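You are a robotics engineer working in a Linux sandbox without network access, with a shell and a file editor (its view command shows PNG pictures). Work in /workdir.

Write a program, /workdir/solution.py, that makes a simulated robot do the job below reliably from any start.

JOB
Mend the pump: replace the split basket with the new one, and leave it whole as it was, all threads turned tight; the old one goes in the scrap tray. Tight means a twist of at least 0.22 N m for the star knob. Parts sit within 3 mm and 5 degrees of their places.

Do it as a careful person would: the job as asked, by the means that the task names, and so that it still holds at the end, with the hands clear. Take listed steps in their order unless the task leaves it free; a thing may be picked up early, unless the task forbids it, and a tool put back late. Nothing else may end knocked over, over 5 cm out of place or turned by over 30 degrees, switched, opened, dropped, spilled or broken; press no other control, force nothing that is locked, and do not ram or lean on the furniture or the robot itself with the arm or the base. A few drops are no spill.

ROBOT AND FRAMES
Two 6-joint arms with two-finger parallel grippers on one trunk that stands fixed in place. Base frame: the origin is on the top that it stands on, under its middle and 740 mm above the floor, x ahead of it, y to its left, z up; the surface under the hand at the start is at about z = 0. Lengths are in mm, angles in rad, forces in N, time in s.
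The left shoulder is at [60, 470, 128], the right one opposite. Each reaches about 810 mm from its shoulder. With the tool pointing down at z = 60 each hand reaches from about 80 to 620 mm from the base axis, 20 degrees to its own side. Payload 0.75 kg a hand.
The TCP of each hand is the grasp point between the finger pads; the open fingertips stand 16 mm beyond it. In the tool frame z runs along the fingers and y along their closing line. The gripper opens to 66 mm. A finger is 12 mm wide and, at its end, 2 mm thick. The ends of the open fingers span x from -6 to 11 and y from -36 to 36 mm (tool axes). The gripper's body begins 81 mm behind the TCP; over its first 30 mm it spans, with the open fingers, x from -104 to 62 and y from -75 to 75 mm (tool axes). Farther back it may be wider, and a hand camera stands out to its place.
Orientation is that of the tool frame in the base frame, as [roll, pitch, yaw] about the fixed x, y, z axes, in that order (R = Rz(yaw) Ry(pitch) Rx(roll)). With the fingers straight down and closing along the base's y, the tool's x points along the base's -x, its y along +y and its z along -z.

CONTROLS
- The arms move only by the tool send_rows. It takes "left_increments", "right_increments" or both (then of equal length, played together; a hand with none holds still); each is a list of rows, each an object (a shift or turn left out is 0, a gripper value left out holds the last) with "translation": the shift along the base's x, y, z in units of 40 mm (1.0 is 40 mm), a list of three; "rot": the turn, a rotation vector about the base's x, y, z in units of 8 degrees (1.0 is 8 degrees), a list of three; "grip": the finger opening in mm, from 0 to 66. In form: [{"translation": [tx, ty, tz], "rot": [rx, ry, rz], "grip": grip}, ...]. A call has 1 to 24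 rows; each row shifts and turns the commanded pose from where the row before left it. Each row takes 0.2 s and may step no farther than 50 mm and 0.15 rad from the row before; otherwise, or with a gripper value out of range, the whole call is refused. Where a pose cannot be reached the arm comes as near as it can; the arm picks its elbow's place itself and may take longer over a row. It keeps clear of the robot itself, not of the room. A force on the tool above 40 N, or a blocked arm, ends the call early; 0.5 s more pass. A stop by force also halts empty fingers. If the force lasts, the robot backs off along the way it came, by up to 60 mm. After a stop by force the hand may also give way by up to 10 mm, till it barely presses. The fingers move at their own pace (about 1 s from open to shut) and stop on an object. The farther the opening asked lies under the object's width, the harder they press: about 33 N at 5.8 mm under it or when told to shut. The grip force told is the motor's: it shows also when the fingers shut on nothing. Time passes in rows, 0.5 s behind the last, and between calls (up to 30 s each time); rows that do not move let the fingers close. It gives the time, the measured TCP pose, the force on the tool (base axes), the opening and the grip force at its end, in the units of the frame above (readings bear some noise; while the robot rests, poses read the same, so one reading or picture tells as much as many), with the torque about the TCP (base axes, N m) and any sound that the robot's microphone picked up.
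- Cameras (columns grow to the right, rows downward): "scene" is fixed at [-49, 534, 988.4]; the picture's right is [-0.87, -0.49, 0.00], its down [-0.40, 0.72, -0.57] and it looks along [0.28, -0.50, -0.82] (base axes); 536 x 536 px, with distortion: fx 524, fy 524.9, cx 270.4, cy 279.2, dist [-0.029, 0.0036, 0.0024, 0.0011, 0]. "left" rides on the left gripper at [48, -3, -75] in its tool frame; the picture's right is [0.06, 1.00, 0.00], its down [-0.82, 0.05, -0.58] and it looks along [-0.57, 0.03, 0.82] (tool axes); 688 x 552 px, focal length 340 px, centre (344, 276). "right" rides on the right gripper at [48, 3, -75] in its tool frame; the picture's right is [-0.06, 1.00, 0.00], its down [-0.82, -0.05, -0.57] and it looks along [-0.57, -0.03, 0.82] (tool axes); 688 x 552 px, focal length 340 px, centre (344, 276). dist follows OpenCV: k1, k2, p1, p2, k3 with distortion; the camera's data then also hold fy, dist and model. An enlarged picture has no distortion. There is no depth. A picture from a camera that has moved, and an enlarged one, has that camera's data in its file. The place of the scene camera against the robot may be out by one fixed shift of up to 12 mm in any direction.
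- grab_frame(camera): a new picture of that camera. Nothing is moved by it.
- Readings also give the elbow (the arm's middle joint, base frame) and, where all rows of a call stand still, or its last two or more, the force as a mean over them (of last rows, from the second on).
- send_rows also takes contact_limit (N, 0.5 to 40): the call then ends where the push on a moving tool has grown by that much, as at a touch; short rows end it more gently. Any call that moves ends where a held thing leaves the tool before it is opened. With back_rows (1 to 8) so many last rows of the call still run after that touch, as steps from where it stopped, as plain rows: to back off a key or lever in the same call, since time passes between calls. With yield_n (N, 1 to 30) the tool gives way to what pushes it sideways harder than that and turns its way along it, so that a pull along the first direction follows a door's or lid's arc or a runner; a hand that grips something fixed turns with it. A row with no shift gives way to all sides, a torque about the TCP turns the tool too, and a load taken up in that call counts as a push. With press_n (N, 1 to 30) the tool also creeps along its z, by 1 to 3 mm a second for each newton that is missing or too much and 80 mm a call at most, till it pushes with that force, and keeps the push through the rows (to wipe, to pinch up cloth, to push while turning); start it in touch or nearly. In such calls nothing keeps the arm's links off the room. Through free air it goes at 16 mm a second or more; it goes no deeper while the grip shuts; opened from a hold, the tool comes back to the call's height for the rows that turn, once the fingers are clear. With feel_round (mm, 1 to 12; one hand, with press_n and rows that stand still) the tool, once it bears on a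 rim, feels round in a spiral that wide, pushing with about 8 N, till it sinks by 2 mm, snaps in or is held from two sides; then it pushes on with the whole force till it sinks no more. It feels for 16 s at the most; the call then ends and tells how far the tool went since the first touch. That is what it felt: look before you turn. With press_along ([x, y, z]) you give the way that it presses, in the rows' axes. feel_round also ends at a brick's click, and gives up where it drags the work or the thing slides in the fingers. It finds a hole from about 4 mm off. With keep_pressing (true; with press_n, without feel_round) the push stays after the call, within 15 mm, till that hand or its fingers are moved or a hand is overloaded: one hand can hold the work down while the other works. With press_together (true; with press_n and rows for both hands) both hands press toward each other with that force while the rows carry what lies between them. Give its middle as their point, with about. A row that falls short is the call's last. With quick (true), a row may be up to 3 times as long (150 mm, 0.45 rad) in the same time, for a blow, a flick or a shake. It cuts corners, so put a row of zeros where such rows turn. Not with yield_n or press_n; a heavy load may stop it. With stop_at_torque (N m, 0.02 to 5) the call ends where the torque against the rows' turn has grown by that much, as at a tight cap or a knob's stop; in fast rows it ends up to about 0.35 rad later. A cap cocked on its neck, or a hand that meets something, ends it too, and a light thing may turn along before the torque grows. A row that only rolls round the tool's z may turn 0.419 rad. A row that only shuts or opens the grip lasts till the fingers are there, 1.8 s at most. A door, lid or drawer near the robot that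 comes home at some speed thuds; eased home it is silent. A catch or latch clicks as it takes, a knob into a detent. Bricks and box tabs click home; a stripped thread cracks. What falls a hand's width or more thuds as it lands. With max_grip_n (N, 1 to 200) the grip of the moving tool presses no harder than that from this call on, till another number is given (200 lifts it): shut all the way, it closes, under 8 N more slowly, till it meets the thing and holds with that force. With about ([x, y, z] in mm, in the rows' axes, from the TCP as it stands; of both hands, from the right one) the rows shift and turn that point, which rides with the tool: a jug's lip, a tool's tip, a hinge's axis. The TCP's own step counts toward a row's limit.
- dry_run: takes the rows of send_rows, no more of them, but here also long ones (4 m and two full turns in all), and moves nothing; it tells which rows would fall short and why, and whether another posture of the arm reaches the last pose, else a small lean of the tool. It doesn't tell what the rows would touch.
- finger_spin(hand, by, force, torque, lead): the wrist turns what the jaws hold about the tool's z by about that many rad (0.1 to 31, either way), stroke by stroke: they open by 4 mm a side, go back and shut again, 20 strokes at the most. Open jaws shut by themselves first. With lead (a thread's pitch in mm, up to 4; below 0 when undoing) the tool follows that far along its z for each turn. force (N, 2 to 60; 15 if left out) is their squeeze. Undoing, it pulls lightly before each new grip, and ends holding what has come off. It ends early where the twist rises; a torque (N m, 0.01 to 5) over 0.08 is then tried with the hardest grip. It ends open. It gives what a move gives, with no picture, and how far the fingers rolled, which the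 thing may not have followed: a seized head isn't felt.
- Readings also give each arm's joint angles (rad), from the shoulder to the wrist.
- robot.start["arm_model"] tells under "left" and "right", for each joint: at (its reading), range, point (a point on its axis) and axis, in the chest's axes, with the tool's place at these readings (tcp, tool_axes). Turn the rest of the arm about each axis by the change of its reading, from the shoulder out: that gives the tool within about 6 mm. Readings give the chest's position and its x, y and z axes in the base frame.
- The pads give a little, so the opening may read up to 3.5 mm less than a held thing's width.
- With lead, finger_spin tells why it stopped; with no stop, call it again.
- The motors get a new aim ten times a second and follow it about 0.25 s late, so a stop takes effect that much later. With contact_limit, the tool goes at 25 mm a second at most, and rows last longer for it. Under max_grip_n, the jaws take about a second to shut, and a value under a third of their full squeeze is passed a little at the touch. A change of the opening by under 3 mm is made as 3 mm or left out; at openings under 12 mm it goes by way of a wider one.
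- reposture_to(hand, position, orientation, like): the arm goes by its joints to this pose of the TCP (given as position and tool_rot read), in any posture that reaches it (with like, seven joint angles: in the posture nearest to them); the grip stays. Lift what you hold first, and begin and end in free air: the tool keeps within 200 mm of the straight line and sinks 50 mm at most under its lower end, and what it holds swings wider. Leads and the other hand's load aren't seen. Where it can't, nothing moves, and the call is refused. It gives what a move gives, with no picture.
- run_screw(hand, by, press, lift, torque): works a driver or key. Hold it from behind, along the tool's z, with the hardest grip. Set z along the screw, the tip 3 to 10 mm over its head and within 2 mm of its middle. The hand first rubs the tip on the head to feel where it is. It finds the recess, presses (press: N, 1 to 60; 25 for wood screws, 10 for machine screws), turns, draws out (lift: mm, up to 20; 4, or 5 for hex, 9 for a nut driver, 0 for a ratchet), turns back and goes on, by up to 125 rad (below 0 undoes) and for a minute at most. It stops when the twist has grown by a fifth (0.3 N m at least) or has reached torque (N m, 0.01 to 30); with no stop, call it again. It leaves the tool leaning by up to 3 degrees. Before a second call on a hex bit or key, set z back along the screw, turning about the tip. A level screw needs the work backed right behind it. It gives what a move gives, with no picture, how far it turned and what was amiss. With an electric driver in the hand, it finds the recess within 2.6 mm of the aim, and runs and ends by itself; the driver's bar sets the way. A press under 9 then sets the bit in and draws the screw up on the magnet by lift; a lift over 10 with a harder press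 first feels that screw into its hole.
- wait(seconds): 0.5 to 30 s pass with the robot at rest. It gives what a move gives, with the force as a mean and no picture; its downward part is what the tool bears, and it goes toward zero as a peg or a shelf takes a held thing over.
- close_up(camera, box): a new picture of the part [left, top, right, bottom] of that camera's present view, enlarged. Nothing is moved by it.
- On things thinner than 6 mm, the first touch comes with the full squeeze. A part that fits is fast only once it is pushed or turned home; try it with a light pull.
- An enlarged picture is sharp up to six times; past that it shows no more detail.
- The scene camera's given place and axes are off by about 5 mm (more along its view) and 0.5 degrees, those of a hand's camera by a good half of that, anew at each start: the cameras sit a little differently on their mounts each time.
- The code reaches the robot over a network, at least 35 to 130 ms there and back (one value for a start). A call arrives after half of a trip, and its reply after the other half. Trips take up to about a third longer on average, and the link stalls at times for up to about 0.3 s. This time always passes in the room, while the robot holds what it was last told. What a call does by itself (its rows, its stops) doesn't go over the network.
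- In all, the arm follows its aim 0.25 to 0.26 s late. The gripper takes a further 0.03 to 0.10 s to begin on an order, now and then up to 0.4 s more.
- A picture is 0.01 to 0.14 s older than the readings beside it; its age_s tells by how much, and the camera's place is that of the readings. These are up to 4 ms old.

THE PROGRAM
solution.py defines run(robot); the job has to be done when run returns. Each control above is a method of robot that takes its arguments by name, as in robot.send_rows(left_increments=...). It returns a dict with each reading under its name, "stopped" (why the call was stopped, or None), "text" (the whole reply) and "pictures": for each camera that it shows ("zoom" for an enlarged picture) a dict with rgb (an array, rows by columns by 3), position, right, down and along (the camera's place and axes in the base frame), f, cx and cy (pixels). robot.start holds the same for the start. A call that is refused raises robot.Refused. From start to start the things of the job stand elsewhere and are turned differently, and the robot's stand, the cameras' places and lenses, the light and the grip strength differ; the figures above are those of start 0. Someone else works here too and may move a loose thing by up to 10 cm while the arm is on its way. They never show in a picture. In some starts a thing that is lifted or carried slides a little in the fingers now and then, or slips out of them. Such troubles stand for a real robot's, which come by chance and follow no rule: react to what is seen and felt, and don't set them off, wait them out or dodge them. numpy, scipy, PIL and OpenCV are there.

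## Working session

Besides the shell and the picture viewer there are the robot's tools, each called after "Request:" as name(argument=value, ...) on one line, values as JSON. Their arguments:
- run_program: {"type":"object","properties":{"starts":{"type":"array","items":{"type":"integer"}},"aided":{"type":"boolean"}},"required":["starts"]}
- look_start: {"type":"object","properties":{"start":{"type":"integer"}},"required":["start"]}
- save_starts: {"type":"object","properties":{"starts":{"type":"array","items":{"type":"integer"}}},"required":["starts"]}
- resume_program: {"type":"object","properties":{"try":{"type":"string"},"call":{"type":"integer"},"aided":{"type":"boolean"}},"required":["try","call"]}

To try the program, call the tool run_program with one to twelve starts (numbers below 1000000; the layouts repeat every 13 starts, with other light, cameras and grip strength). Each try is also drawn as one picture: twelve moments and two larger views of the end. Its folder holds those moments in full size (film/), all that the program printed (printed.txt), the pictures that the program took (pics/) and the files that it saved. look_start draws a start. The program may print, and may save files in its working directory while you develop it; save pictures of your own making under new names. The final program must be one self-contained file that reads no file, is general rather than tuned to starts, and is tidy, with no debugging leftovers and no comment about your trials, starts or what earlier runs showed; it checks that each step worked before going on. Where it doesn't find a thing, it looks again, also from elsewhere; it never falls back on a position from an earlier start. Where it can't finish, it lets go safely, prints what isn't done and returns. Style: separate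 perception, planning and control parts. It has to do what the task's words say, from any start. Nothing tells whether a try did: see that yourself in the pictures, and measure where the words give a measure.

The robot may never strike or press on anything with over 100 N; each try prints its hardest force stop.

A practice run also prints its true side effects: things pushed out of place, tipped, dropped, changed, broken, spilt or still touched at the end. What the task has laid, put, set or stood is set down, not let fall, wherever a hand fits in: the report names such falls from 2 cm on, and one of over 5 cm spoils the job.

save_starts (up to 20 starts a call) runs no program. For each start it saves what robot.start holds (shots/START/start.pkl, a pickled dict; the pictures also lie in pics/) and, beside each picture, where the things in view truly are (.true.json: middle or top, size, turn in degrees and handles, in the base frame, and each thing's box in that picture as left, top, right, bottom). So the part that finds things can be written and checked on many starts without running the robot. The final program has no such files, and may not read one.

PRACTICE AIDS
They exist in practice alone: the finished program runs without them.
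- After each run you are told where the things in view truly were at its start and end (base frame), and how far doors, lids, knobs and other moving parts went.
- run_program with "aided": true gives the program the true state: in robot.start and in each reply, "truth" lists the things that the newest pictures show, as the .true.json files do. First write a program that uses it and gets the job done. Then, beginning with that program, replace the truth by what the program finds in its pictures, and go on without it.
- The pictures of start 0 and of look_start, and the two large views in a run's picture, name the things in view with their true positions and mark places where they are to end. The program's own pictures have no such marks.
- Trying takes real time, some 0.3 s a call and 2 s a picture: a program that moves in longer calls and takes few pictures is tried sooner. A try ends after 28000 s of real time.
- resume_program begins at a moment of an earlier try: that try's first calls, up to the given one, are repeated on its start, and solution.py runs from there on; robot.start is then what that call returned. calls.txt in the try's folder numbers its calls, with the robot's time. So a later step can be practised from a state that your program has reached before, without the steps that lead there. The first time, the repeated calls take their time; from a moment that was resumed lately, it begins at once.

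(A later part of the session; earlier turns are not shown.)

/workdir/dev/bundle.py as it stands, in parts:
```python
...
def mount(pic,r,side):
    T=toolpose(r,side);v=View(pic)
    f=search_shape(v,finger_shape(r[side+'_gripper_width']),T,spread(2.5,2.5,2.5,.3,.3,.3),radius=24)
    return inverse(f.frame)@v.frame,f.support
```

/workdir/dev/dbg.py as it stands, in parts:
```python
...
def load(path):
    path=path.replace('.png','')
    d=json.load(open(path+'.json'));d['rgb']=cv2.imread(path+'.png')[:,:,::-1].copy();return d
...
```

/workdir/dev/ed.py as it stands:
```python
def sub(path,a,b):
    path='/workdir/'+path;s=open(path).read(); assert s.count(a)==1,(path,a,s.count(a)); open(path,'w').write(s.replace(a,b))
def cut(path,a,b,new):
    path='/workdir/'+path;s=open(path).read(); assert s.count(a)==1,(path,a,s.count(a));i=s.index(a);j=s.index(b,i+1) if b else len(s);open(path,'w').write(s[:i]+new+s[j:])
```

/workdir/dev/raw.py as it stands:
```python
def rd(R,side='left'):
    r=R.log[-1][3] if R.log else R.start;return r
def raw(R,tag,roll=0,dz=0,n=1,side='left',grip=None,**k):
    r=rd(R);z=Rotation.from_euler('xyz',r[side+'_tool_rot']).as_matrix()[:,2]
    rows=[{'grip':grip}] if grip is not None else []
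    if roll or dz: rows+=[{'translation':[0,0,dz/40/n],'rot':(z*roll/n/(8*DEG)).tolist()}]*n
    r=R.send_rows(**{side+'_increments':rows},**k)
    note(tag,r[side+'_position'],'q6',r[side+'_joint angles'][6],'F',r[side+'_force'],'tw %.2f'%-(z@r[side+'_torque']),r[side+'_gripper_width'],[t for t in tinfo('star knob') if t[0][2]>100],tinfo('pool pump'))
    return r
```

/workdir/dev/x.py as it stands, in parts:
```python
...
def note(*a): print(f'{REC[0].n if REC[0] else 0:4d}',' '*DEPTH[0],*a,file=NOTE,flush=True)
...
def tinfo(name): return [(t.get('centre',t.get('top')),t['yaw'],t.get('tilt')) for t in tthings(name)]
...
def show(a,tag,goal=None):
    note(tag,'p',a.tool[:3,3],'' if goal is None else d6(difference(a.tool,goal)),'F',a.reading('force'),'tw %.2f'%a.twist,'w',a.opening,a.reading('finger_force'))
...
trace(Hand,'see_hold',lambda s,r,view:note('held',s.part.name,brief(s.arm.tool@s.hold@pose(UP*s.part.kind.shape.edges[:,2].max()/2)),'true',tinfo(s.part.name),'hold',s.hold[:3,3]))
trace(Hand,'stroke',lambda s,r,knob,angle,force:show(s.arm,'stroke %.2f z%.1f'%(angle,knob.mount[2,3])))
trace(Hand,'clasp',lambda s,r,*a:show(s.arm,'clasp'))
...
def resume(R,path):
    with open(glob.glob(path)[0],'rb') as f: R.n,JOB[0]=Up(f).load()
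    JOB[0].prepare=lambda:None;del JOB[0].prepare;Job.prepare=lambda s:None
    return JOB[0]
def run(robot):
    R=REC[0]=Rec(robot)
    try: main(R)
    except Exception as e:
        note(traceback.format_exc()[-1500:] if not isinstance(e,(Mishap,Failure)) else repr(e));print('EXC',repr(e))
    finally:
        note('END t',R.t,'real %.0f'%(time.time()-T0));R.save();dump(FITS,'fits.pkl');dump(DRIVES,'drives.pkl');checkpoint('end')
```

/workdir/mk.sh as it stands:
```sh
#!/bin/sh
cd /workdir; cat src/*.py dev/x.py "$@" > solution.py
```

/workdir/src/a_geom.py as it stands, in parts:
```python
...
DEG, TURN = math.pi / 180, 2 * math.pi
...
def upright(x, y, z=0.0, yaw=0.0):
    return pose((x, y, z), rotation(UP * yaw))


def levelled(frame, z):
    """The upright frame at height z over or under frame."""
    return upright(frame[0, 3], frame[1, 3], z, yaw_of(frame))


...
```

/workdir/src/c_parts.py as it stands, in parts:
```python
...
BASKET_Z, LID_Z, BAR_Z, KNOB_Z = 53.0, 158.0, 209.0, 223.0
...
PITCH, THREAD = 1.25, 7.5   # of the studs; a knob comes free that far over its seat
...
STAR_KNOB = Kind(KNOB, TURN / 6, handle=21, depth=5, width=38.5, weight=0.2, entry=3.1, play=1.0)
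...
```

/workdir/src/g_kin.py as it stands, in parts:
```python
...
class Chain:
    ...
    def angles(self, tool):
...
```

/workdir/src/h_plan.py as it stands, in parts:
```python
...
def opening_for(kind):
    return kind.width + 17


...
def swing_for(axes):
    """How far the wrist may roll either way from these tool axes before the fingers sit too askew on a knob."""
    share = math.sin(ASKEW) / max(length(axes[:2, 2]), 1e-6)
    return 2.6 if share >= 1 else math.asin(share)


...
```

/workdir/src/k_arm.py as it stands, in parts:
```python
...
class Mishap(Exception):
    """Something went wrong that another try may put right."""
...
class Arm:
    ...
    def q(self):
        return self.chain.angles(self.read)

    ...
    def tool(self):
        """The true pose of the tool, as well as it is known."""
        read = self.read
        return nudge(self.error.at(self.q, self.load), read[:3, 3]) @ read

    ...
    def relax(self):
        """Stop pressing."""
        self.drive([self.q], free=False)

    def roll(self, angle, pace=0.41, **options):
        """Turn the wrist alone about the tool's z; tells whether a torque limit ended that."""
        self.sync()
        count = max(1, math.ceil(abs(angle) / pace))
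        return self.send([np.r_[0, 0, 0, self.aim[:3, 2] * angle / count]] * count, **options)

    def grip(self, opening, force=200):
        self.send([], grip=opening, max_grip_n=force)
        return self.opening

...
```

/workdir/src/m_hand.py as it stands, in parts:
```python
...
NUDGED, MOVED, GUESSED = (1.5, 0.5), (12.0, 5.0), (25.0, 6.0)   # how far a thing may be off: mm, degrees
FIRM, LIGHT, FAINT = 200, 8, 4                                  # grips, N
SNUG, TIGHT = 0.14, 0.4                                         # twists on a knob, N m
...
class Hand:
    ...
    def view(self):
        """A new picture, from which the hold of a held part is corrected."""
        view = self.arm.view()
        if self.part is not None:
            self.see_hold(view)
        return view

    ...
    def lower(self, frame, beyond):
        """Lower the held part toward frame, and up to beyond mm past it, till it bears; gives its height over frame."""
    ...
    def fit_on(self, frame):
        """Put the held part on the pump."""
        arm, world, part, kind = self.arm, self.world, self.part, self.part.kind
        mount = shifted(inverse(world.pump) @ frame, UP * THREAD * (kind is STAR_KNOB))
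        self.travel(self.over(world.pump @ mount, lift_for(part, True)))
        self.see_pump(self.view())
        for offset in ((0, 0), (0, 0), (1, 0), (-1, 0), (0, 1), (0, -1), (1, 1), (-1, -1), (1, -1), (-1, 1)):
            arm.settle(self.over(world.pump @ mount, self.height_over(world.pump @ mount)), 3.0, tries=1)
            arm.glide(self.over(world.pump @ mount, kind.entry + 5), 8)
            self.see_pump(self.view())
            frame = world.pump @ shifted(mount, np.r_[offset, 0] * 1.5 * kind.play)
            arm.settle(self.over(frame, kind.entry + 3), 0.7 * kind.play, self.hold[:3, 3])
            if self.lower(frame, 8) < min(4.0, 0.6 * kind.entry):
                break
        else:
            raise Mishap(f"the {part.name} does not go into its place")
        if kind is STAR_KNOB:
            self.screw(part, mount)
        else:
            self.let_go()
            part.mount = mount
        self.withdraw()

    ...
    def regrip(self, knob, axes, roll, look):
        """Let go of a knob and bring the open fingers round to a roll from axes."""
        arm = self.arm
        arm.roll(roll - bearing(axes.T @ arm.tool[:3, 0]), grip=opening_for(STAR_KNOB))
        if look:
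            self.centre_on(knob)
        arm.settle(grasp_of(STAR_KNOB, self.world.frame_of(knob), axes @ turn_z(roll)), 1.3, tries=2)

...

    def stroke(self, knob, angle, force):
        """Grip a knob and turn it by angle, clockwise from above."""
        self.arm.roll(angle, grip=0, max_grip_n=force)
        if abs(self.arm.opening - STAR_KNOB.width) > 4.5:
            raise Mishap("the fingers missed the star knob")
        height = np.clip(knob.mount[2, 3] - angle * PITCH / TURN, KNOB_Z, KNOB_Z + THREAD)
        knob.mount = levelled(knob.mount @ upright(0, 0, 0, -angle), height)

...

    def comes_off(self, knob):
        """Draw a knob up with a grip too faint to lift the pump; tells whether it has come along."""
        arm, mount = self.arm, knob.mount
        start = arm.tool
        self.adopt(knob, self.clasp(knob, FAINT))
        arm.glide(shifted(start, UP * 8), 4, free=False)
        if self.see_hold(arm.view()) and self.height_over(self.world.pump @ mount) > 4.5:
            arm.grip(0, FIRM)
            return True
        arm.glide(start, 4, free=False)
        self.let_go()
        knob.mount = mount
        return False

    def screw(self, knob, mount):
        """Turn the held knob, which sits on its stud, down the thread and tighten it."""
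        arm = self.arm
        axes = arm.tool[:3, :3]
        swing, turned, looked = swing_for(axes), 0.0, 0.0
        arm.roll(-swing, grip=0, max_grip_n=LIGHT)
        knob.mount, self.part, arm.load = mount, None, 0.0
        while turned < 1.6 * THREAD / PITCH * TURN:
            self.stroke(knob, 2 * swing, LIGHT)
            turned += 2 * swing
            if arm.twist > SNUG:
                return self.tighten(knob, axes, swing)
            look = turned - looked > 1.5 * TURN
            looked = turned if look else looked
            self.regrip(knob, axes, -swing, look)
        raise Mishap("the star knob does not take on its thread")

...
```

```bash
cd /workdir && cat runs/016_start1/notes.txt | cut -c1-260; echo; cat runs/017_start1/notes.txt | cut -c1-300
```

```text
 342  ===== star knob seat t 659.4 real 174
 342    plan left tilt 0 cost 0 None
 342    # find pump
 343      swept left 1 p [169.  135.7 372.7] [ 1.5  3.9 -1.1  0.1 -0.1  0.2] F [-0.2, 1.9, -2.4] tw -0.02 w 42.6 0.1
 344      match left (1.5, 0.5) 0.94/271 [ 0.4  0.4 -0.   0.1  0.  -0. ] pic 1
 344     ->  [178.3  99.1   0.  -92.2   0. ] err [ 0.6  4.7 -0.9  1.7  0.  -0.1]
 344    pump [178.3  99.1   0.  -92.2   0. ] true [([182.0, 99.0, 184.0], -93.0, 0)] [([179.0, 27.0, 117.0], -92.0, 0)]
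 344    # find star knob
 345      swept left 1 p [457.3 346.7 223.9] [-0.5 -0.3  1.5 -0.1  0.1 -0.2] F [-1.3, 0.6, -2.0] tw 0.01 w 42.6 0.0
 346      match left (12.0, 5.0) 0.74/89 [ 1.6 -0.6  0.4  0.  -0.   0.4] pic 2
 346     ->  [482.8 339.2   0.  -41.7   0. ] err [-3.3  1.2 -0.5  1.1  1.5 -0.4]
 346    star knob believed [482.8 339.2  13.4 -41.7   0. ] true [([485.0, 180.0, 15.0], -36.0, 0), ([486.0, 340.0, 15.0], -42.0, 0)]
 346    plan left tilt 0 cost 0 None
 346    # take left
 346     # reach left
 348       swept left 1 p [483.1 338.6  61.7] [ 0.3 -0.6  0.7 -0.1  0.1  0.1] F [-2.6, 0.9, -0.7] tw 0.00 w 55.5 0.1
 349        match left (4.0, 2.0) 0.89/88 [-1.  -0.1  0.1 -0.   0.  -0.5] pic 3
 349       ->  [482.  339.1   0.  -42.1   0. ] err [-3.3  0.7 -0.9  1.   1.5 -0.7]
 349      star knob believed [482.  339.1  13.4 -42.1   0. ] true [([485.0, 180.0, 15.0], -36.0, 0), ([486.0, 340.0, 15.0], -42.0, 0)]
 349      settled p [483.2 338.6  61.6] [ 1.2 -0.5  0.6 -0.2  0.1  0.2] F [-2.6, 0.9, -0.7] tw 0.00 w 55.5 0.1
 350      settled p [482.9 339.2  25. ] [ 0.9  0.1 -1.   0.   0.  -0. ] F [-1.5, 1.1, -0.5] tw 0.01 w 55.5 0.1
 351     clasp p [483.  339.2  25.1]  F [-1.2, 0.3, -0.3] tw -0.03 w 38.4 27.1
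 352     lifted p [484.  338.8  63.4]  F [1.7, -0.8, -1.2] tw -0.03 w 38.4 27.6
 353      fit part 0.81/63 [ 0.8 -0.1 -0.6 -0.2 -1.  -0.2] pic 4
 353     held star knob [483.7 339.   51.3 -42.4   1. ] true [([485.0, 180.0, 15.0], -36.0, 0), ([487.0, 340.0, 53.0], -43.0, 0)] hold [ 0.1  0.1 25.6]
 353    # fit_on left
 354      swept left 2 p [262.6  96.4 281. ] [ 0.2  1.1  1.3 -0.3  0.   0.1] F [-1.0, 2.2, -2.4] tw -0.00 w 38.4 27.0
 355      fit part 0.84/63 [-0.  -0.2 -0.6  0.2  0.3 -0.2] pic 5
 355     held star knob [262.4  96.6 268.3 -86.7   0.4] true [([485.0, 180.0, 15.0], -36.0, 0), ([267.0, 98.0, 270.0], -87.0, 1)] hold [-0.  -0.  26.2]
 355      match left (1.5, 0.5) 0.96/142 [-0.1 -1.6  0.1 -0.1  0.  -0. ] pic 5
 355     ->  [178.2  98.2   0.  -92.3   0. ] err [-0.5  4.4  0.3  1.7  0.3 -0.3]
 355     settled p [262.6  96.5 280.9] [ 0.4  1.9 -0.  -0.1  0.3 -0. ] F [-1.0, 2.2, -2.4] tw -0.00 w 38.4 27.0
 357      fit part 0.83/63 [-0.1  0.2  0.3  0.1  0.1  0.3] pic 6
 357     held star knob [261.6  95.9 250.6 -86.6   0.1] true [([485.0, 180.0, 15.0], -36.0, 0), ([266.0, 97.0, 252.0], -87.0, 1)] hold [ 0.1  0.  25.9]
 357      match left (1.5, 0.5) 0.98/118 [-0.   0.2 -0.2  0.  -0.  -0.1] pic 6
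 357     ->  [178.1  98.4   0.  -92.3   0. ] err [-0.4  4.3  0.4  1.7  0.3 -0.3]
 358     settled p [262.2  94.7 263.1] [ 0.   0.1  0.6 -0.2 -0.1  0.1] F [-0.5, 2.4, -2.5] tw -0.03 w 38.4 27.3
 362     lowered -0.2 p [261.9  94.7 256.2] [-0.3  0.  -0.2 -0.8 -0.4 -0. ] F [4.0, -6.3, 10.6] tw -0.03 w 38.4 26.7
 362     # screw left
 364           REPLY send_rows ['stopped in row 6 (left hand): the held thing left the tool; the commanded pose is now the measured one']
 364        !! Mishap send stopped in row 6 (left hand): the held thing left the tool; the commanded pose is now the measured one
 364   !! Failure bring stopped in row 6 (left hand): the held thing left the tool; the commanded pose is now the measured one
 364  Failure('stopped in row 6 (left hand): the held thing left the tool; the commanded pose is now the measured one')
 364  END t 699.0 real 231

   1  fw [262.6, 90.4, 255.8] q6 -0.04 F [4.6, -7.2, 8.1] tw 0.00 38.4 [([266.0, 96.0, 245.0], -89.0, 0)] [([179.0, 27.0, 117.0], -92.0, 0)]
   2  fw [262.5, 90.4, 255.8] q6 -0.089 F [1.8, -4.8, 2.1] tw 0.03 38.4 [([266.0, 96.0, 245.0], -92.0, 0)] [([179.0, 27.0, 117.0], -92.0, 0)]
   3  fw [262.5, 90.4, 255.8] q6 -0.14 F [1.1, -2.8, 1.0] tw 0.06 38.4 [([266.0, 96.0, 245.0], -95.0, 0)] [([179.0, 27.0, 117.0], -92.0, 0)]
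   4  fw [262.5, 90.4, 255.8] q6 -0.185 F [0.8, -1.7, 0.0] tw 0.04 38.4 [([266.0, 96.0, 245.0], -98.0, 0)] [([179.0, 27.0, 117.0], -92.0, 0)]
   5  fw [262.5, 90.4, 255.8] q6 -0.239 F [2.2, -5.0, 4.5] tw 0.00 38.4 [([266.0, 96.0, 245.0], -101.0, 0)] [([179.0, 27.0, 117.0], -92.0, 0)]
   6  fw [262.4, 90.4, 255.8] q6 -0.288 F [0.6, -4.7, 2.3] tw 0.02 38.4 [([266.0, 96.0, 245.0], -104.0, 0)] [([179.0, 27.0, 117.0], -92.0, 0)]
   7  fw [262.4, 90.4, 255.8] q6 -0.34 F [0.4, -3.4, 2.2] tw 0.08 38.4 [([266.0, 96.0, 245.0], -107.0, 0)] [([179.0, 27.0, 117.0], -92.0, 0)]
   8  fw [262.4, 90.4, 255.8] q6 -0.387 F [0.1, -0.9, 0.1] tw 0.05 38.4 [([266.0, 96.0, 245.0], -109.0, 0)] [([179.0, 27.0, 117.0], -92.0, 0)]
   9  fw [262.2, 90.4, 255.7] q6 -0.588 F [-0.2, -1.0, -2.5] tw 0.03 38.4 [([266.0, 96.0, 245.0], -121.0, 0)] [([179.0, 27.0, 117.0], -92.0, 0)]
  10  fw [262.1, 90.4, 255.7] q6 -0.791 F [0.3, -1.5, -2.2] tw 0.07 38.4 [([266.0, 96.0, 245.0], -132.0, 0)] [([179.0, 27.0, 117.0], -92.0, 0)]
  11  fw [262.1, 90.5, 255.7] q6 -0.991 F [-1.7, 0.9, -3.4] tw 0.04 38.4 [([266.0, 96.0, 245.0], -144.0, 0)] [([179.0, 27.0, 117.0], -92.0, 0)]
  12  fw [262.1, 90.5, 255.6] q6 -1.19 F [-2.4, 2.2, -7.6] tw 0.04 38.4 [([266.0, 96.0, 245.0], -155.0, 0)] [([179.0, 27.0, 117.0], -92.0, 0)]
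  13  bk [262.2, 90.4, 255.7] q6 -1.009 F [0.0, -2.0, 3.7] tw -0.03 38.4 [([266.0, 96.0, 245.0], -145.0, 0)] [([179.0, 27.0, 117.0], -92.0, 0)]
  14  bk [262.3, 90.4, 255.7] q6 -0.81 F [1.1, -2.3, 4.9] tw -0.07 38.4 [([266.0, 96.0, 245.0], -133.0, 0)] [([179.0, 27.0, 117.0], -92.0, 0)]
  15  bk [262.4, 90.4, 255.7] q6 -0.609 F [3.1, -6.8, 10.6] tw -0.06 38.4 [([266.0, 96.0, 245.0], -122.0, 0)] [([179.0, 27.0, 117.0], -92.0, 0)]
  16  bk [262.4, 90.4, 255.8] q6 -0.405 F [4.5, -6.9, 9.4] tw -0.03 38.4 [([266.0, 96.0, 245.0], -110.0, 0)] [([179.0, 27.0, 117.0], -92.0, 0)]
  17  up [261.8, 90.2, 256.2] q6 -0.398 F [0.3, 0.1, -9.6] tw -0.05 38.4 [([266.0, 96.0, 245.0], -110.0, 0)] [([179.0, 27.0, 117.0], -92.0, 0)]
  18  fw [262.2, 90.2, 255.9] q6 -0.586 F [-0.5, -0.3, -11.3] tw 0.02 38.4 [([266.0, 96.0, 245.0], -121.0, 0)] [([179.0, 27.0, 117.0], -92.0, 0)]
  19  fw [262.1, 90.2, 255.8] q6 -0.784 F [-0.8, -1.4, -5.9] tw 0.07 38.4 [([266.0, 96.0, 245.0], -132.0, 0)] [([179.0, 27.0, 117.0], -92.0, 0)]
  20  fw [262.0, 90.2, 255.8] q6 -0.986 F [-1.4, -0.4, -12.0] tw 0.05 38.4 [([266.0, 96.0, 245.0], -143.0, 0)] [([179.0, 27.0, 117.0], -92.0, 0)]
  21  fw [262.0, 90.4, 255.9] q6 -1.19 F [-1.8, 0.4, -10.2] tw 0.03 38.4 [([266.0, 96.0, 245.0], -155.0, 0)] [([179.0, 27.0, 117.0], -92.0, 0)]
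  22  bk [262.1, 90.3, 255.9] q6 -0.913 F [0.8, -2.3, -6.4] tw -0.03 38.4 [([266.0, 96.0, 245.0], -139.0, 0)] [([179.0, 27.0, 117.0], -92.0, 0)]
  23  bk [262.2, 90.3, 256.0] q6 -0.606 F [-0.1, -0.1, -6.2] tw -0.07 38.4 [([266.0, 96.0, 245.0], -121.0, 0)] [([179.0, 27.0, 117.0], -92.0, 0)]
  24  bk [262.1, 90.3, 256.2] q6 -0.311 F [-0.9, 0.0, -6.3] tw -0.02 38.4 [([266.0, 96.0, 245.0], -104.0, 0)] [([179.0, 27.0, 117.0], -92.0, 0)]
  25  bk [262.1, 91.1, 257.1] q6 -0.002 F [-0.4, 0.0, -3.5] tw -0.01 38.4 [([266.0, 97.0, 246.0], -87.0, 1)] [([179.0, 27.0, 117.0], -92.0, 0)]
  25  END t 716.1 real 83
```

```bash
cd /workdir && grep -v "settled\|swept\|  ->" runs/014_start1/notes.txt | cut -c1-220 | sed -n 20,110p
```

```text
  34    plan left tilt 0 cost 0 None
  34    # take left
  34     # reach left
  37        match left (1.5, 0.5) 0.90/215 [ 0.1  0.1 -1.8 -0.1  0.1 -0.2] pic 16
  37       fit part 0.87/87 [ 0.1 -0.1 -0.3 -0.   0.   0.1] pic 16
  37      star knob believed [261.7  95.5 236.1 -92.1   0. ] true [([99.0, 103.0, 237.0], -92.0, 0), ([266.0, 96.0, 237.0], -92.0, 0)]
  41     # unscrew left
  44      stroke -5.20 z223.7 p [261.5  94.5 249.3]  F [0.2, 1.3, 0.4] tw -0.06 w 38.8 18.0
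  47      stroke -5.20 z224.8 p [261.6  94.9 250.2]  F [0.8, -2.9, -5.6] tw -0.02 w 39.1 7.5
  49       fit part 0.69/85 [ 0.3  0.2  0.5 -0.   0.  -1.9] pic 17
  49      star knob believed [262.   95.7 238.2 141.9   0. ] true [([99.0, 103.0, 237.0], -92.0, 0), ([266.0, 96.0, 239.0], 141.0, 0)]
  51      stroke -5.20 z225.8 p [261.9  96.1 252. ]  F [-1.9, 1.3, 1.6] tw -0.04 w 38.8 5.9
  55      stroke -5.20 z226.8 p [261.5  95.6 252.7]  F [0.6, -1.7, 0.8] tw -0.02 w 38.4 6.3
  57       fit part 0.74/87 [-0.3  0.1  0.2  0.   0.  -3.7] pic 18
  57      star knob believed [261.7  95.8 240.3  14.1   0. ] true [([99.0, 103.0, 237.0], -92.0, 0), ([266.0, 96.0, 241.0], 14.0, 0)]
  59      stroke -5.20 z227.9 p [261.6  95.5 255.1]  F [2.3, -4.0, 4.4] tw -0.05 w 38.0 8.0
  62      stroke -5.20 z228.9 p [261.8  96.2 255.6]  F [-0.9, -0.1, 1.3] tw -0.06 w 38.4 7.0
  64       fit part 0.74/86 [ 0.1 -0.2  0.6  0.   0.  -0.9] pic 19
  64      star knob believed [ 261.8   95.6  242.4 -110.9    0. ] true [([99.0, 103.0, 237.0], -92.0, 0), ([266.0, 96.0, 244.0], -111.0, 0)]
  66      stroke -5.20 z229.9 p [261.6  95.1 255.5]  F [0.7, -0.5, -0.5] tw 0.01 w 38.4 7.0
  69      stroke -5.20 z230.5 p [261.5  95.3 256.4]  F [0.2, -1.9, -0.3] tw -0.01 w 38.8 7.4
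  71       fit part 0.72/87 [-0.1  0.2  0.1  0.  -0.  -0.6] pic 20
  71      star knob believed [261.7  95.8 243.9 124.4   0. ] true [([99.0, 103.0, 237.0], -92.0, 0), ([266.0, 96.0, 245.0], 124.0, 0)]
  73      stroke -2.60 z230.5 p [261.7  96.2 257.7]  F [0.0, 1.2, -0.3] tw -0.05 w 39.1 6.9
  74       clasp p [261.6  96.4 259.6]  F [-0.9, 2.5, -1.6] tw -0.01 w 39.5 3.3
  76        fit part 0.83/66 [ 0.4 -0.6 -0.  -0.1 -0.1 -0.6] pic 21
  76       held star knob [262.7  94.5 251.4 -87.3   0. ] true [([99.0, 103.0, 237.0], -92.0, 0), ([267.0, 95.0, 253.0], -88.0, 0)] hold [-1.2  0.1 27.2]
  77      comes_off True
  81     lifted p [262.5  95.2 289.6]  F [-0.3, -0.3, -0.2] tw 0.01 w 38.4 24.7
  82      fit part 0.88/64 [ 0.1 -0.2 -0.2 -0.3 -0.1 -0. ] pic 22
  82     held star knob [263.2  94.1 275.6 -87.4   0.7] true [([99.0, 103.0, 237.0], -92.0, 0), ([267.0, 95.0, 277.0], -88.0, 1)] hold [-1.4  0.  27.4]
  82    # set_down left
  84      fit part 0.79/63 [ 0.   0.1  0.4  0.  -0.5 -0.3] pic 23
  84     held star knob [478.4 339.7  54.  -42.1   0.5] true [([99.0, 103.0, 237.0], -92.0, 0), ([483.0, 340.0, 54.0], -43.0, 1)] hold [-1.4  0.1 27.1]
  90     lowered 1.0 p [480.3 340.   28.1] [ 1.1 -0.2  1.  -0.1 -0.2 -0.1] F [-2.2, 0.3, 4.3] tw -0.01 w 38.4 24.6
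  94       match left (4.0, 2.0) 0.90/88 [-0.1  0.   2.   0.  -0.2  0.1] pic 24
  94     star knob believed [481.2 339.8  13.4 -42.    0. ] true [([99.0, 103.0, 237.0], -92.0, 0), ([486.0, 340.0, 15.0], -42.0, 0)]
  94  ===== star knob table t 200.5 real 224
  94    plan left tilt 0 cost 0 None
  94    # find pump
  96      match left (1.5, 0.5) 0.90/342 [-0.5 -0.8 -0.  -0.1  0.1 -0. ] pic 25
  96    pump [177.6  98.4   0.  -92.2   0. ] true [([183.0, 100.0, 184.0], -92.0, 0)] [([179.0, 27.0, 117.0], -92.0, 0)]
  96    plan left tilt 0 cost 0 None
  96    # take left
  96     # reach left
  99        match left (1.5, 0.5) 0.86/265 [-0.9  0.7 -0.8 -0.1  0.2  0.1] pic 26
  99       fit part 0.79/85 [ 0.   0.1  0.3 -0.   0.   0.2] pic 26
  99      star knob believed [ 93.6 102.1 236.8 -91.9   0. ] true [([99.0, 103.0, 237.0], -92.0, 0), ([486.0, 340.0, 15.0], -42.0, 0)]
 100     # unscrew left
 102      stroke -5.20 z224.4 p [ 93.9 102.9 249.7]  F [-0.5, -3.3, 6.9] tw -0.08 w 38.4 16.3
 105      stroke -5.20 z225.4 p [ 93.9 102.9 250.7]  F [0.8, 0.9, 0.7] tw -0.05 w 38.4 7.1
 107       fit part 0.78/83 [-0.1  0.3 -0.9 -0.  -0.  -3. ] pic 27
 107      star knob believed [ 93.5 102.4 238.8 140.9   0. ] true [([99.0, 103.0, 239.0], 140.0, 0), ([486.0, 340.0, 15.0], -42.0, 0)]
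 109      stroke -5.20 z226.4 p [ 93.7 102.5 251.7]  F [-0.8, -1.9, 2.2] tw -0.06 w 38.0 7.1
 112      stroke -5.20 z227.5 p [ 93.3 101.7 251.8]  F [0.3, -4.2, 0.7] tw -0.05 w 38.4 6.8
 114       fit part 0.80/83 [-0.1 -0.1 -1.   0.  -0.  -1.9] pic 28
 114      star knob believed [ 93.4 102.3 240.9  14.9   0. ] true [([99.0, 103.0, 241.0], 15.0, 0), ([486.0, 340.0, 15.0], -42.0, 0)]
 116      stroke -5.20 z228.5 p [ 93.7 102.2 253.8]  F [0.0, -5.7, 4.9] tw -0.01 w 38.8 7.3
 119      stroke -5.20 z229.5 p [ 93.6 102.5 254.6]  F [1.3, -2.7, 6.0] tw -0.04 w 39.1 7.0
 121       fit part 0.80/83 [ 0.1 -0.1 -1.   0.  -0.  -0.7] pic 29
 121      star knob believed [  93.5  102.2  243.  -109.9    0. ] true [([99.0, 103.0, 244.0], -111.0, 0), ([486.0, 340.0, 15.0], -42.0, 0)]
 123      stroke -5.20 z230.5 p [ 93.8 102.6 257.1]  F [0.5, -4.1, 4.8] tw -0.06 w 39.1 6.8
 126      stroke -5.20 z230.5 p [ 93.6 102.2 256.5]  F [0.9, -3.6, 1.2] tw -0.03 w 39.1 6.9
 128       fit part 0.81/83 [ 0.3  0.4 -0.7  0.  -0.  -2.2] pic 30
 128      star knob believed [ 93.8 102.6 243.9 123.7   0. ] true [([99.0, 104.0, 245.0], 123.0, 0), ([486.0, 340.0, 15.0], -42.0, 0)]
 130      stroke -2.60 z230.5 p [ 93.8 102.5 256.7]  F [0.3, -4.3, 1.0] tw 0.01 w 39.1 5.0
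 131       clasp p [ 93.8 102.5 256.8]  F [0.3, -3.8, -1.3] tw 0.02 w 39.1 5.2
 133        fit part 0.97/64 [ 0.5 -0.6  0.4 -2.3 -0.8  0.5] pic 31
 133       held star knob [ 93.3 102.6 251.5 -86.9   2. ] true [([98.0, 104.0, 252.0], -87.0, 2), ([486.0, 340.0, 15.0], -42.0, 0)] hold [-0.4  0.6 25.8]
 134      comes_off True
 138     lifted p [ 92.5 102.5 286.6]  F [0.4, -0.3, -1.2] tw -0.00 w 38.8 26.0
 139      fit part 0.90/63 [ 0.1 -0.3 -0.5 -0.3 -0.6 -0.1] pic 32
 139     held star knob [ 92.7 102.4 273.8 -87.4   2.4] true [([97.0, 104.0, 275.0], -88.0, 2), ([486.0, 340.0, 15.0], -42.0, 0)] hold [-0.8  0.7 26.3]
 139    # set_down left
 141      fit part 0.93/61 [-0.1 -0.2 -0.1 -0.5 -0.1  0. ] pic 33
 141     held star knob [478.5 180.8  54.5 -36.    0.4] true [([483.0, 181.0, 55.0], -36.0, 1), ([486.0, 340.0, 15.0], -42.0, 0)] hold [-0.9  0.5 26.4]
 148     lowered 0.3 p [481.1 179.9  26.8] [ 0.6  0.1  0.3 -0.1 -0.2 -0.1] F [-3.8, 2.3, -0.2] tw 0.02 w 38.8 25.3
 152       match left (4.0, 2.0) 0.91/82 [ 0.  -0.   1.3 -0.1 -0.1  0.3] pic 34
 152     star knob believed [480.8 180.1  13.4 -35.8   0. ] true [([485.0, 180.0, 15.0], -36.0, 0), ([486.0, 340.0, 15.0], -42.0, 0)]
 152  ===== clamp bar table t 330.3 real 381
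 152    plan left tilt 0 cost 4 None
 152    # find pump
 154      match left (1.5, 0.5) 0.96/288 [ 0.7 -0.6 -0.1 -0.1 -0.  -0. ] pic 35
 154    pump [178.   98.6   0.  -92.2   0. ] true [([183.0, 100.0, 184.0], -92.0, 0)] [([179.0, 27.0, 117.0], -92.0, 0)]
 154    plan left tilt 0 cost 4 None
 154    # take left
 154     # reach left
 157        match left (1.5, 0.5) 0.97/246 [-0.2 -0.8 -0.5 -0.2  0.  -0. ] pic 36
 157       fit part 1.00/66 [ 0.2  0.  -0.1 -0.  -0.   0. ] pic 36
 157      clamp bar believed [178.1  98.6 215.9  -2.2   0. ] true [([183.0, 100.0, 216.0], -2.0, 0)]
 160     clasp p [179.7  98.7 230.5]  F [0.3, 1.4, -0.2] tw -0.00 w 25.5 27.4
```

```bash
cd /workdir && python - <<'E'
import pickle
L=pickle.load(open('runs/016_start1/log.pkl','rb'))
for n,name,k,r in L:
    if n>=358:
        rows=k.get('left_increments',[])
        print(n,name,len(rows),{a:b for a,b in k.items() if 'incr' not in a},rows[:2])
        print('   ',r['t'],r['left_position'],r['left_tool_rot'],r['left_force'],r['left_torque'],r['left_gripper_width'],r['left_finger_force'],r['left_joint angles'][-1])
        T=r.get('truth'); T=T['things'] if isinstance(T,dict) else T
        print('   ',[(t['name'],t.get('centre'),t['yaw'],t.get('tilt')) for t in T if t['name'] in('star knob','pool pump')])
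print(L[-1][3]['text'])
E
ls runs/016_start1 runs/016_start1/film
```

```text
358 send_rows 5 {} [{'translation': [0.00934577168385573, -0.01852690564773951, -0.033355711331600445], 'rot': [-0.043689451119833016, -0.028088293493431667, -0.033624145226292736]}, {'translation': [0.004759557496019795, -0.008935983526539104, 0.0006331583691220998], 'rot': [-0.012702030867894856, -0.007281979268596003, -0.008027033104448201]}]
    687.5 [262.6, 90.4, 262.7] [-3.135, 0.023, 2.07] [-0.5, 2.4, -2.5] [-0.11, -0.08, -0.03] 38.4 27.3 0.007
    [('pool pump', [179.0, 27.0, 117.0], -92.0, 0), ('star knob', [485.0, 180.0, 15.0], -36.0, 0), ('star knob', [266.0, 96.0, 252.0], -87.0, 0)]
359 send_rows 4 {} [{'translation': [0.027531535894026148, -0.050497038744396504, -0.3231342325141654], 'rot': [0.14779150372773908, 0.0779389992011921, -0.014415732440893527]}, {'translation': [0.0, 0.0, 0.0], 'rot': [0.0, 0.0, 0.0]}]
    688.9 [262.4, 90.7, 258.4] [-3.136, 0.016, 2.07] [-0.1, -0.5, -0.3] [-0.05, 0.0, -0.02] 38.4 26.9 0.007
    [('pool pump', [179.0, 27.0, 117.0], -92.0, 0), ('star knob', [485.0, 180.0, 15.0], -36.0, 0), ('star knob', [266.0, 97.0, 247.0], -87.0, 1)]
360 send_rows 4 {} [{'translation': [-0.03873162561723546, 0.04961029055368584, 0.05245797891329573], 'rot': [-0.09629360782105513, -0.04359390412062654, -0.01412083548797136]}, {'translation': [0.0, 0.0, 0.0], 'rot': [0.0, 0.0, 0.0]}]
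    690.3 [262.3, 90.2, 257.4] [-3.135, 0.018, 2.069] [1.4, -5.1, 2.1] [0.15, 0.02, 0.0] 38.4 27.1 0.007
    [('pool pump', [179.0, 27.0, 117.0], -92.0, 0), ('star knob', [485.0, 180.0, 15.0], -36.0, 0), ('star knob', [266.0, 96.0, 247.0], -87.0, 1)]
361 send_rows 5 {} [{'translation': [-0.03454428408799117, 0.056212466349968085, 0.09051419535902597], 'rot': [-0.08969221503916927, -0.04673996071921715, -0.0097878763209541]}, {'translation': [0.028385027723452083, 0.01312178682837235, -0.04675717303292117], 'rot': [-0.003063338252190533, -0.0019927214039048876, 0.015496596349538306]}]
    692.0 [262.3, 90.4, 256.0] [-3.135, 0.033, 2.068] [4.0, -7.7, 3.8] [0.03, 0.04, -0.04] 38.4 27.3 0.005
    [('pool pump', [179.0, 27.0, 117.0], -92.0, 0), ('star knob', [485.0, 180.0, 15.0], -36.0, 0), ('star knob', [266.0, 96.0, 245.0], -87.0, 0)]
362 send_rows 5 {} [{'translation': [0.0078544622611588, -0.023812817760764205, -0.26218328627785537], 'rot': [0.12218730992724917, 0.06471195016841941, -0.0009024244807904185]}, {'translation': [0.0006119139194296963, -0.0011481455333075985, -0.06615340712390534], 'rot': [0.04459388388964057, 0.023766779134523332, 6.921004182134044e-09]}]
    693.6 [262.3, 90.4, 255.9] [-3.135, 0.035, 2.068] [4.0, -6.3, 10.6] [0.15, 0.03, -0.03] 38.4 26.7 0.005
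    [('pool pump', [179.0, 27.0, 117.0], -92.0, 0), ('star knob', [485.0, 180.0, 15.0], -36.0, 0), ('star knob', [266.0, 96.0, 245.0], -87.0, 0)]
363 send_rows 8 {'max_grip_n': 8} [{'grip': 0.0}, {'translation': [0.0, 0.0, 0.0], 'rot': [-0.04987022107919033, 0.12025474305048504, 2.656973715251539]}]
    696.4 [262.6, 89.3, 253.1] [-3.126, -0.035, -1.634] [3.4, -4.2, 0.6] [-0.05, -0.02, -0.22] 36.9 7.7 2.587
    [('pool pump', [185.0, 30.0, 117.0], -89.0, 0), ('star knob', [485.0, 180.0, 15.0], -36.0, 0), ('star knob', [268.0, 104.0, 245.0], -82.0, 0)]
364 send_rows 14 {'max_grip_n': 8} [{'grip': 0.0}, {'translation': [0.0, 0.0, 0.0], 'rot': [0.05370639193143571, -0.12950510790052244, -2.8613563087324287]}]
    699.0 [253.9, 90.6, 252.7] [-3.121, -0.007, 2.975] [-4.6, 1.4, 4.7] [-0.01, -0.2, 0.12] 22.0 1.8 0.925
    [('pool pump', [197.0, 33.0, 118.0], -93.0, 1), ('star knob', [485.0, 180.0, 15.0], -36.0, 0), ('star knob', [287.0, 101.0, 244.0], -97.0, 1)]
t: 699.0
left_position: [253.9, 90.6, 252.7]
left_tool_rot: [-3.121, -0.007, 2.975]
left_force: [-4.6, 1.4, 4.7]
left_torque: [-0.01, -0.2, 0.12]
left_gripper_width: 22.0
left_finger_force: 1.8
left_joint angles: [1.089, 0.232, 0.0, 1.183, 0.019, 1.714, 0.925]
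left_elbow: [119.1, 357.0, 406.0]
right_position: [301.3, -473.1, 345.4]
right_tool_rot: [-3.093, 0.105, 3.093]
right_force: [-0.4, -0.3, 0.4]
right_torque: [-0.01, 0.03, 0.01]
right_gripper_width: 25.1
right_finger_force: 0.0
right_joint angles: [0.035, -0.379, 0.0, 1.557, -0.061, 1.866, 0.066]
right_elbow: [4.1, -472.0, 428.9]
left joints allow a turn about the tool's z of: [3.84, -2.094]
chest position: [-0.0, 0.1, 127.8]
chest axes: [[1.0, 0.0, 0.0001], [0.0, 1.0, 0.0], [-0.0001, 0.0, 1.0]]
stopped in row 6 (left hand): the held thing left the tool; the commanded pose is now the measured one
runs/016_start1:
calls.txt
ck
drives.pkl
film
film.png
fits.pkl
log.pkl
notes.txt
pics
printed.txt
solution.py

runs/016_start1/film:
00_474s.png
01_500s.png
02_500s.png
03_529s.png
04_559s.png
05_592s.png
06_592s.png
07_624s.png
08_659s.png
09_696s.png
10_696s.png
11_699s.png
```

```bash
cd /workdir && cat > dev/t2.py <<'E'
def main(R):
    for i in range(6): raw(R,'bk',-.04)
    raw(R,'up',dz=2,n=2)
    for i in range(2): raw(R,'bk',-.04)
    raw(R,'up',dz=2,n=2)
    for i in range(3): raw(R,'bk',-.04)
    for i in range(3): raw(R,'bk',-.1)
    for i in range(3): raw(R,'fw',.1)
    raw(R,'up',dz=4,n=2)
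E
./mk.sh dev/raw.py dev/t2.py
```

```text
(no output)
```

Request:
resume_program(try="016_start1", call=362, aided=true)

```text
start 1: the program ran to its end; ended at 712 s after 20 calls; force stops 0; side effects: pump knob is still touched; picture: runs/018_start1/film.png
truly, at the start (base frame, mm): pool pump middle [179.0, 27.0, 117.0], turned -92.0 degrees; new basket middle [367.0, -331.0, 64.0], turned -114.0 degrees; strainer lid middle [183.0, 100.0, 184.0], turned -92.0 degrees; clamp bar middle [183.0, 100.0, 216.0], turned -2.0 degrees; star knob middle [99.0, 103.0, 237.0], turned -92.0 degrees; star knob middle [266.0, 96.0, 237.0], turned -92.0 degrees; split basket middle [183.0, 100.0, 117.0], turned -92.0 degrees; scrap tray top [420.0, -12.0, 4.0], turned 120.0 degrees
truly, at the end (base frame, mm): pool pump middle [179.0, 27.0, 117.0], turned -92.0 degrees; new basket middle [183.0, 101.0, 117.0], turned 88.0 degrees; strainer lid middle [183.0, 99.0, 184.0], turned -93.0 degrees; clamp bar middle [182.0, 100.0, 216.0], turned -2.0 degrees; star knob middle [485.0, 180.0, 15.0], turned -36.0 degrees; star knob middle [266.0, 97.0, 252.0], turned -77.0 degrees; split basket middle [413.0, -5.0, 68.0], turned -52.0 degrees; scrap tray top [420.0, -12.0, 4.0], turned 120.0 degrees; scrap tray middle [420.0, -12.0, 18.0], turned 120.0 degrees
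```

```bash
cd /workdir && cat runs/018_start1/notes.txt | cut -c1-200
```

```text
   1  bk [262.6, 90.4, 255.8] q6 0.031 F [4.7, -7.3, 11.4] tw -0.12 38.4 [([266.0, 96.0, 245.0], -85.0, 0)] [([179.0, 27.0, 117.0], -92.0, 0)]
   2  bk [262.6, 90.4, 255.9] q6 0.033 F [5.0, -5.8, 6.8] tw -0.74 38.4 [([266.0, 96.0, 245.0], -85.0, 0)] [([179.0, 27.0, 117.0], -92.0, 0)]
   3  bk [262.6, 90.4, 255.8] q6 0.063 F [4.6, -5.0, 5.7] tw -0.80 38.4 [([266.0, 96.0, 245.0], -85.0, 0)] [([179.0, 27.0, 117.0], -92.0, 0)]
   4  bk [262.6, 90.5, 255.8] q6 0.106 F [4.2, -3.9, 4.8] tw -0.77 38.4 [([266.0, 96.0, 245.0], -85.0, 0)] [([179.0, 27.0, 117.0], -92.0, 0)]
   5  bk [262.6, 90.5, 255.7] q6 0.147 F [4.3, -4.4, 5.5] tw -0.77 38.4 [([266.0, 96.0, 245.0], -85.0, 0)] [([179.0, 27.0, 117.0], -92.0, 0)]
   6  bk [262.6, 90.6, 255.6] q6 0.188 F [3.5, -5.7, 7.1] tw -0.70 38.4 [([266.0, 96.0, 245.0], -85.0, 0)] [([179.0, 27.0, 117.0], -92.0, 0)]
   7  up [262.4, 90.7, 255.6] q6 0.199 F [2.5, -1.0, -0.3] tw -0.61 38.4 [([266.0, 96.0, 245.0], -85.0, 0)] [([179.0, 27.0, 117.0], -92.0, 0)]
   8  bk [261.7, 91.5, 255.6] q6 0.255 F [-1.5, 2.0, -3.1] tw -0.37 38.4 [([266.0, 96.0, 245.0], -85.0, 0)] [([179.0, 27.0, 117.0], -92.0, 0)]
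   9  bk [261.2, 92.0, 255.6] q6 0.293 F [-1.5, 3.7, -3.6] tw -0.12 38.0 [([266.0, 96.0, 245.0], -85.0, 0)] [([179.0, 27.0, 117.0], -92.0, 0)]
  10  up [261.0, 92.2, 256.8] q6 0.323 F [-2.1, 3.3, -3.7] tw -0.00 38.0 [([266.0, 97.0, 246.0], -83.0, 0)] [([179.0, 27.0, 117.0], -92.0, 0)]
  11  bk [260.9, 92.4, 257.5] q6 0.36 F [-2.4, 4.8, -3.7] tw 0.01 38.0 [([266.0, 97.0, 247.0], -81.0, 0)] [([179.0, 27.0, 117.0], -92.0, 0)]
  12  bk [261.1, 92.0, 258.4] q6 0.403 F [-2.6, 4.4, -3.2] tw -0.02 38.0 [([267.0, 96.0, 248.0], -79.0, 0)] [([179.0, 27.0, 117.0], -92.0, 0)]
  13  bk [261.9, 92.4, 258.6] q6 0.438 F [-0.9, 2.1, -1.0] tw 0.01 38.0 [([267.0, 97.0, 248.0], -77.0, 0)] [([179.0, 27.0, 117.0], -92.0, 0)]
  14  bk [261.9, 92.3, 258.6] q6 0.538 F [0.4, 1.1, -0.5] tw -0.01 38.0 [([267.0, 97.0, 248.0], -71.0, 0)] [([179.0, 27.0, 117.0], -92.0, 0)]
  15  bk [262.0, 92.3, 258.6] q6 0.637 F [1.4, -1.2, 1.3] tw 0.00 38.0 [([268.0, 97.0, 248.0], -65.0, 0)] [([179.0, 27.0, 117.0], -92.0, 0)]
  16  bk [261.4, 92.1, 258.2] q6 0.74 F [0.2, 0.4, 0.8] tw -0.03 38.0 [([267.0, 97.0, 248.0], -60.0, 0)] [([179.0, 27.0, 117.0], -92.0, 0)]
  17  fw [261.5, 92.1, 258.1] q6 0.656 F [-1.7, 2.2, -1.5] tw 0.03 38.0 [([267.0, 97.0, 248.0], -65.0, 1)] [([179.0, 27.0, 117.0], -92.0, 0)]
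  18  fw [261.1, 91.9, 258.2] q6 0.552 F [-1.2, 2.4, -1.9] tw -0.01 38.0 [([267.0, 96.0, 248.0], -71.0, 0)] [([179.0, 27.0, 117.0], -92.0, 0)]
  19  fw [260.9, 91.7, 258.2] q6 0.449 F [-0.1, 0.7, -0.4] tw 0.01 38.0 [([266.0, 96.0, 248.0], -76.0, 0)] [([179.0, 27.0, 117.0], -92.0, 0)]
  20  up [260.2, 92.6, 261.9] q6 0.445 F [-2.0, 3.6, -3.5] tw -0.01 38.0 [([266.0, 97.0, 251.0], -77.0, 0)] [([179.0, 27.0, 117.0], -92.0, 0)]
  20  END t 711.5 real 39
```

```bash
cd /workdir
python - <<'E'
import sys; sys.path.insert(0,'dev')
from ed import *
sub('src/m_hand.py','''            if self.lower(frame, 8) < min(4.0, 0.6 * kind.entry):
                break
        else:
            raise Mishap(f"the {part.name} does not go into its place")
        if kind is STAR_KNOB:
            self.screw(part, mount)
        else:''','''            axes = arm.tool[:3, :3]
            if self.lower(frame, 8) < min(4.0, 0.6 * kind.entry) and (kind is not STAR_KNOB or self.takes_thread(mount)):
                break
        else:
            raise Mishap(f"the {part.name} does not go into its place")
        if kind is STAR_KNOB:
            self.screw(part, axes)
        else:''')
cut('src/m_hand.py','    def stroke(self, knob, angle, force):','    def comes_off','''    def stroke(self, knob, angle, force, limit, pace=0.41):
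        """Grip a knob and turn it by angle, clockwise from above, or till the twist has grown by limit.

        Gives the angle turned and whether the twist ended that.
        """
        arm, before = self.arm, self.arm.q[5]
        stiff = arm.roll(angle, pace, grip=0, max_grip_n=force, stop_at_torque=limit)
        if abs(arm.opening - STAR_KNOB.width) > 4.5:
            raise Mishap("the fingers missed the star knob")
        angle = arm.q[5] - before
        height = np.clip(knob.mount[2, 3] - angle * PITCH / TURN, KNOB_Z, KNOB_Z + THREAD)
        knob.mount = levelled(knob.mount @ upright(0, 0, 0, -angle), height)
        return abs(angle), stiff

    def unscrew(self, knob, axes):
        """Turn a knob off its stud; ends holding it."""
        swing = swing_for(axes)
        due, turned, looked = (KNOB_Z + THREAD - knob.mount[2, 3]) / PITCH * TURN * 1.05 + 1.5, 0.0, 0.0
        while turned < 2.5 * THREAD / PITCH * TURN:
            look = turned - looked > 1.5 * TURN
            looked = turned if look else looked
            self.regrip(knob, axes, swing, look)
            last = turned + swing >= due
            angle, stiff = self.stroke(knob, -swing if last else -2 * swing, *((STRONG, 2.0) if turned < 2 else (LIGHT, SNUG)))
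            turned += max(angle, 0.5)
            if (last or stiff) and self.comes_off(knob):
                return
            due += 0.7 * TURN * last
        raise Mishap("the star knob does not come off")

''')
cut('src/m_hand.py','    def screw(self, knob, mount):',None,'''    def takes_thread(self, mount):
        """Start the held knob, which is pressed on its stud, on the thread; where it doesn't take, it is held over it."""
        knob, self.part = self.part, None
        knob.mount = mount
        self.stroke(knob, 0.5, FIRM, TIGHT, 0.2)
        self.arm.relax()
        return not self.comes_off(knob)

    def screw(self, knob, axes):
        """Turn a knob down its thread and tighten it."""
        swing, turned, looked = swing_for(axes), 0.0, -math.inf
        while turned < 1.6 * THREAD / PITCH * TURN:
            look = turned - looked > 1.5 * TURN
            looked = turned if look else looked
            self.regrip(knob, axes, -swing, look)
            angle, stiff = self.stroke(knob, 2 * swing, MEDIUM, SNUG)
            turned += max(angle, 0.5)
            if stiff and self.tighten(knob, axes, swing):
                return
        raise Mishap("the star knob does not go tight")

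    def tighten(self, knob, axes, swing):
        arm = self.arm
        self.regrip(knob, axes, -min(swing, 0.5), True)
        arm.grip(0, FIRM)
        for _ in range(40):
            arm.roll(0.025)
            if arm.twist > TIGHT:
                break
        arm.grip(opening_for(STAR_KNOB))
        return True
''')
sub('src/m_hand.py','FIRM, LIGHT, FAINT = 200, 8, 4                                  # grips, N','FIRM, STRONG, MEDIUM, LIGHT, FAINT = 200, 20, 12, 8, 4          # grips, N')
sub('dev/x.py',"lambda s,r,knob,angle,force:show(s.arm,'stroke %.2f z%.1f'%(angle,knob.mount[2,3]))","lambda s,r,knob,angle,*a:(show(s.arm,'stroke %.2f -> %.2f %s z%.1f'%(angle,r[0],r[1],knob.mount[2,3])))")
E
cat > dev/t1.py <<'E'
def tighten(self,knob,axes,swing):
    arm=self.arm
    self.regrip(knob,axes,-min(swing,.5),True);arm.grip(0,FIRM)
    for i in range(40):
        arm.roll(.025);note('tighten',i,'tw %.2f'%arm.twist,'q6 %.3f aim %.3f'%(arm.q[5],arm.chain.angles(arm.aim)[5]),arm.opening,[t for t in tinfo('star knob') if t[0][2]>100])
        if arm.twist>(.45 if knob is self.world.knobs[0] else 1.5):break
    arm.grip(55);self.view();note(tinfo('star knob'))
    return True
Hand.tighten=tighten
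def main(R): resume(R,'/workdir/runs/015_start1/ck/0342*').run()
E
./mk.sh dev/t1.py
```

```text
(no output)
```

Request:
resume_program(try="015_start1", call=342, aided=true)

```text
start 1: the program ran to its end; ended at 983 s after 187 calls; force stops 0; side effects: none; picture: runs/019_start1/film.png
truly, at the start (base frame, mm): pool pump middle [179.0, 27.0, 117.0], turned -92.0 degrees; new basket middle [367.0, -331.0, 64.0], turned -114.0 degrees; strainer lid middle [183.0, 100.0, 184.0], turned -92.0 degrees; clamp bar middle [183.0, 100.0, 216.0], turned -2.0 degrees; star knob middle [99.0, 103.0, 237.0], turned -92.0 degrees; star knob middle [266.0, 96.0, 237.0], turned -92.0 degrees; split basket middle [183.0, 100.0, 117.0], turned -92.0 degrees; scrap tray top [420.0, -12.0, 4.0], turned 120.0 degrees
truly, at the end (base frame, mm): pool pump middle [181.0, 27.0, 117.0], turned -93.0 degrees; new basket middle [184.0, 101.0, 117.0], turned 88.0 degrees; strainer lid middle [184.0, 99.0, 184.0], turned -93.0 degrees; clamp bar middle [185.0, 101.0, 216.0], turned -3.0 degrees; star knob middle [100.0, 104.0, 237.0], turned -128.0 degrees; star knob middle [268.0, 96.0, 237.0], turned -129.0 degrees; split basket middle [413.0, -5.0, 68.0], turned -52.0 degrees; scrap tray top [420.0, -12.0, 4.0], turned 120.0 degrees; garden sliding door middle [567.0, 763.0, 394.0], slid to 1250.0 (shut 0.0, open 1250.0)
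truly, parts that move: garden sliding door slides from 0 (shut) to 1250 (open) mm: 1250 at the start, 1250 to 1250 on the way, 1250 at the end
```

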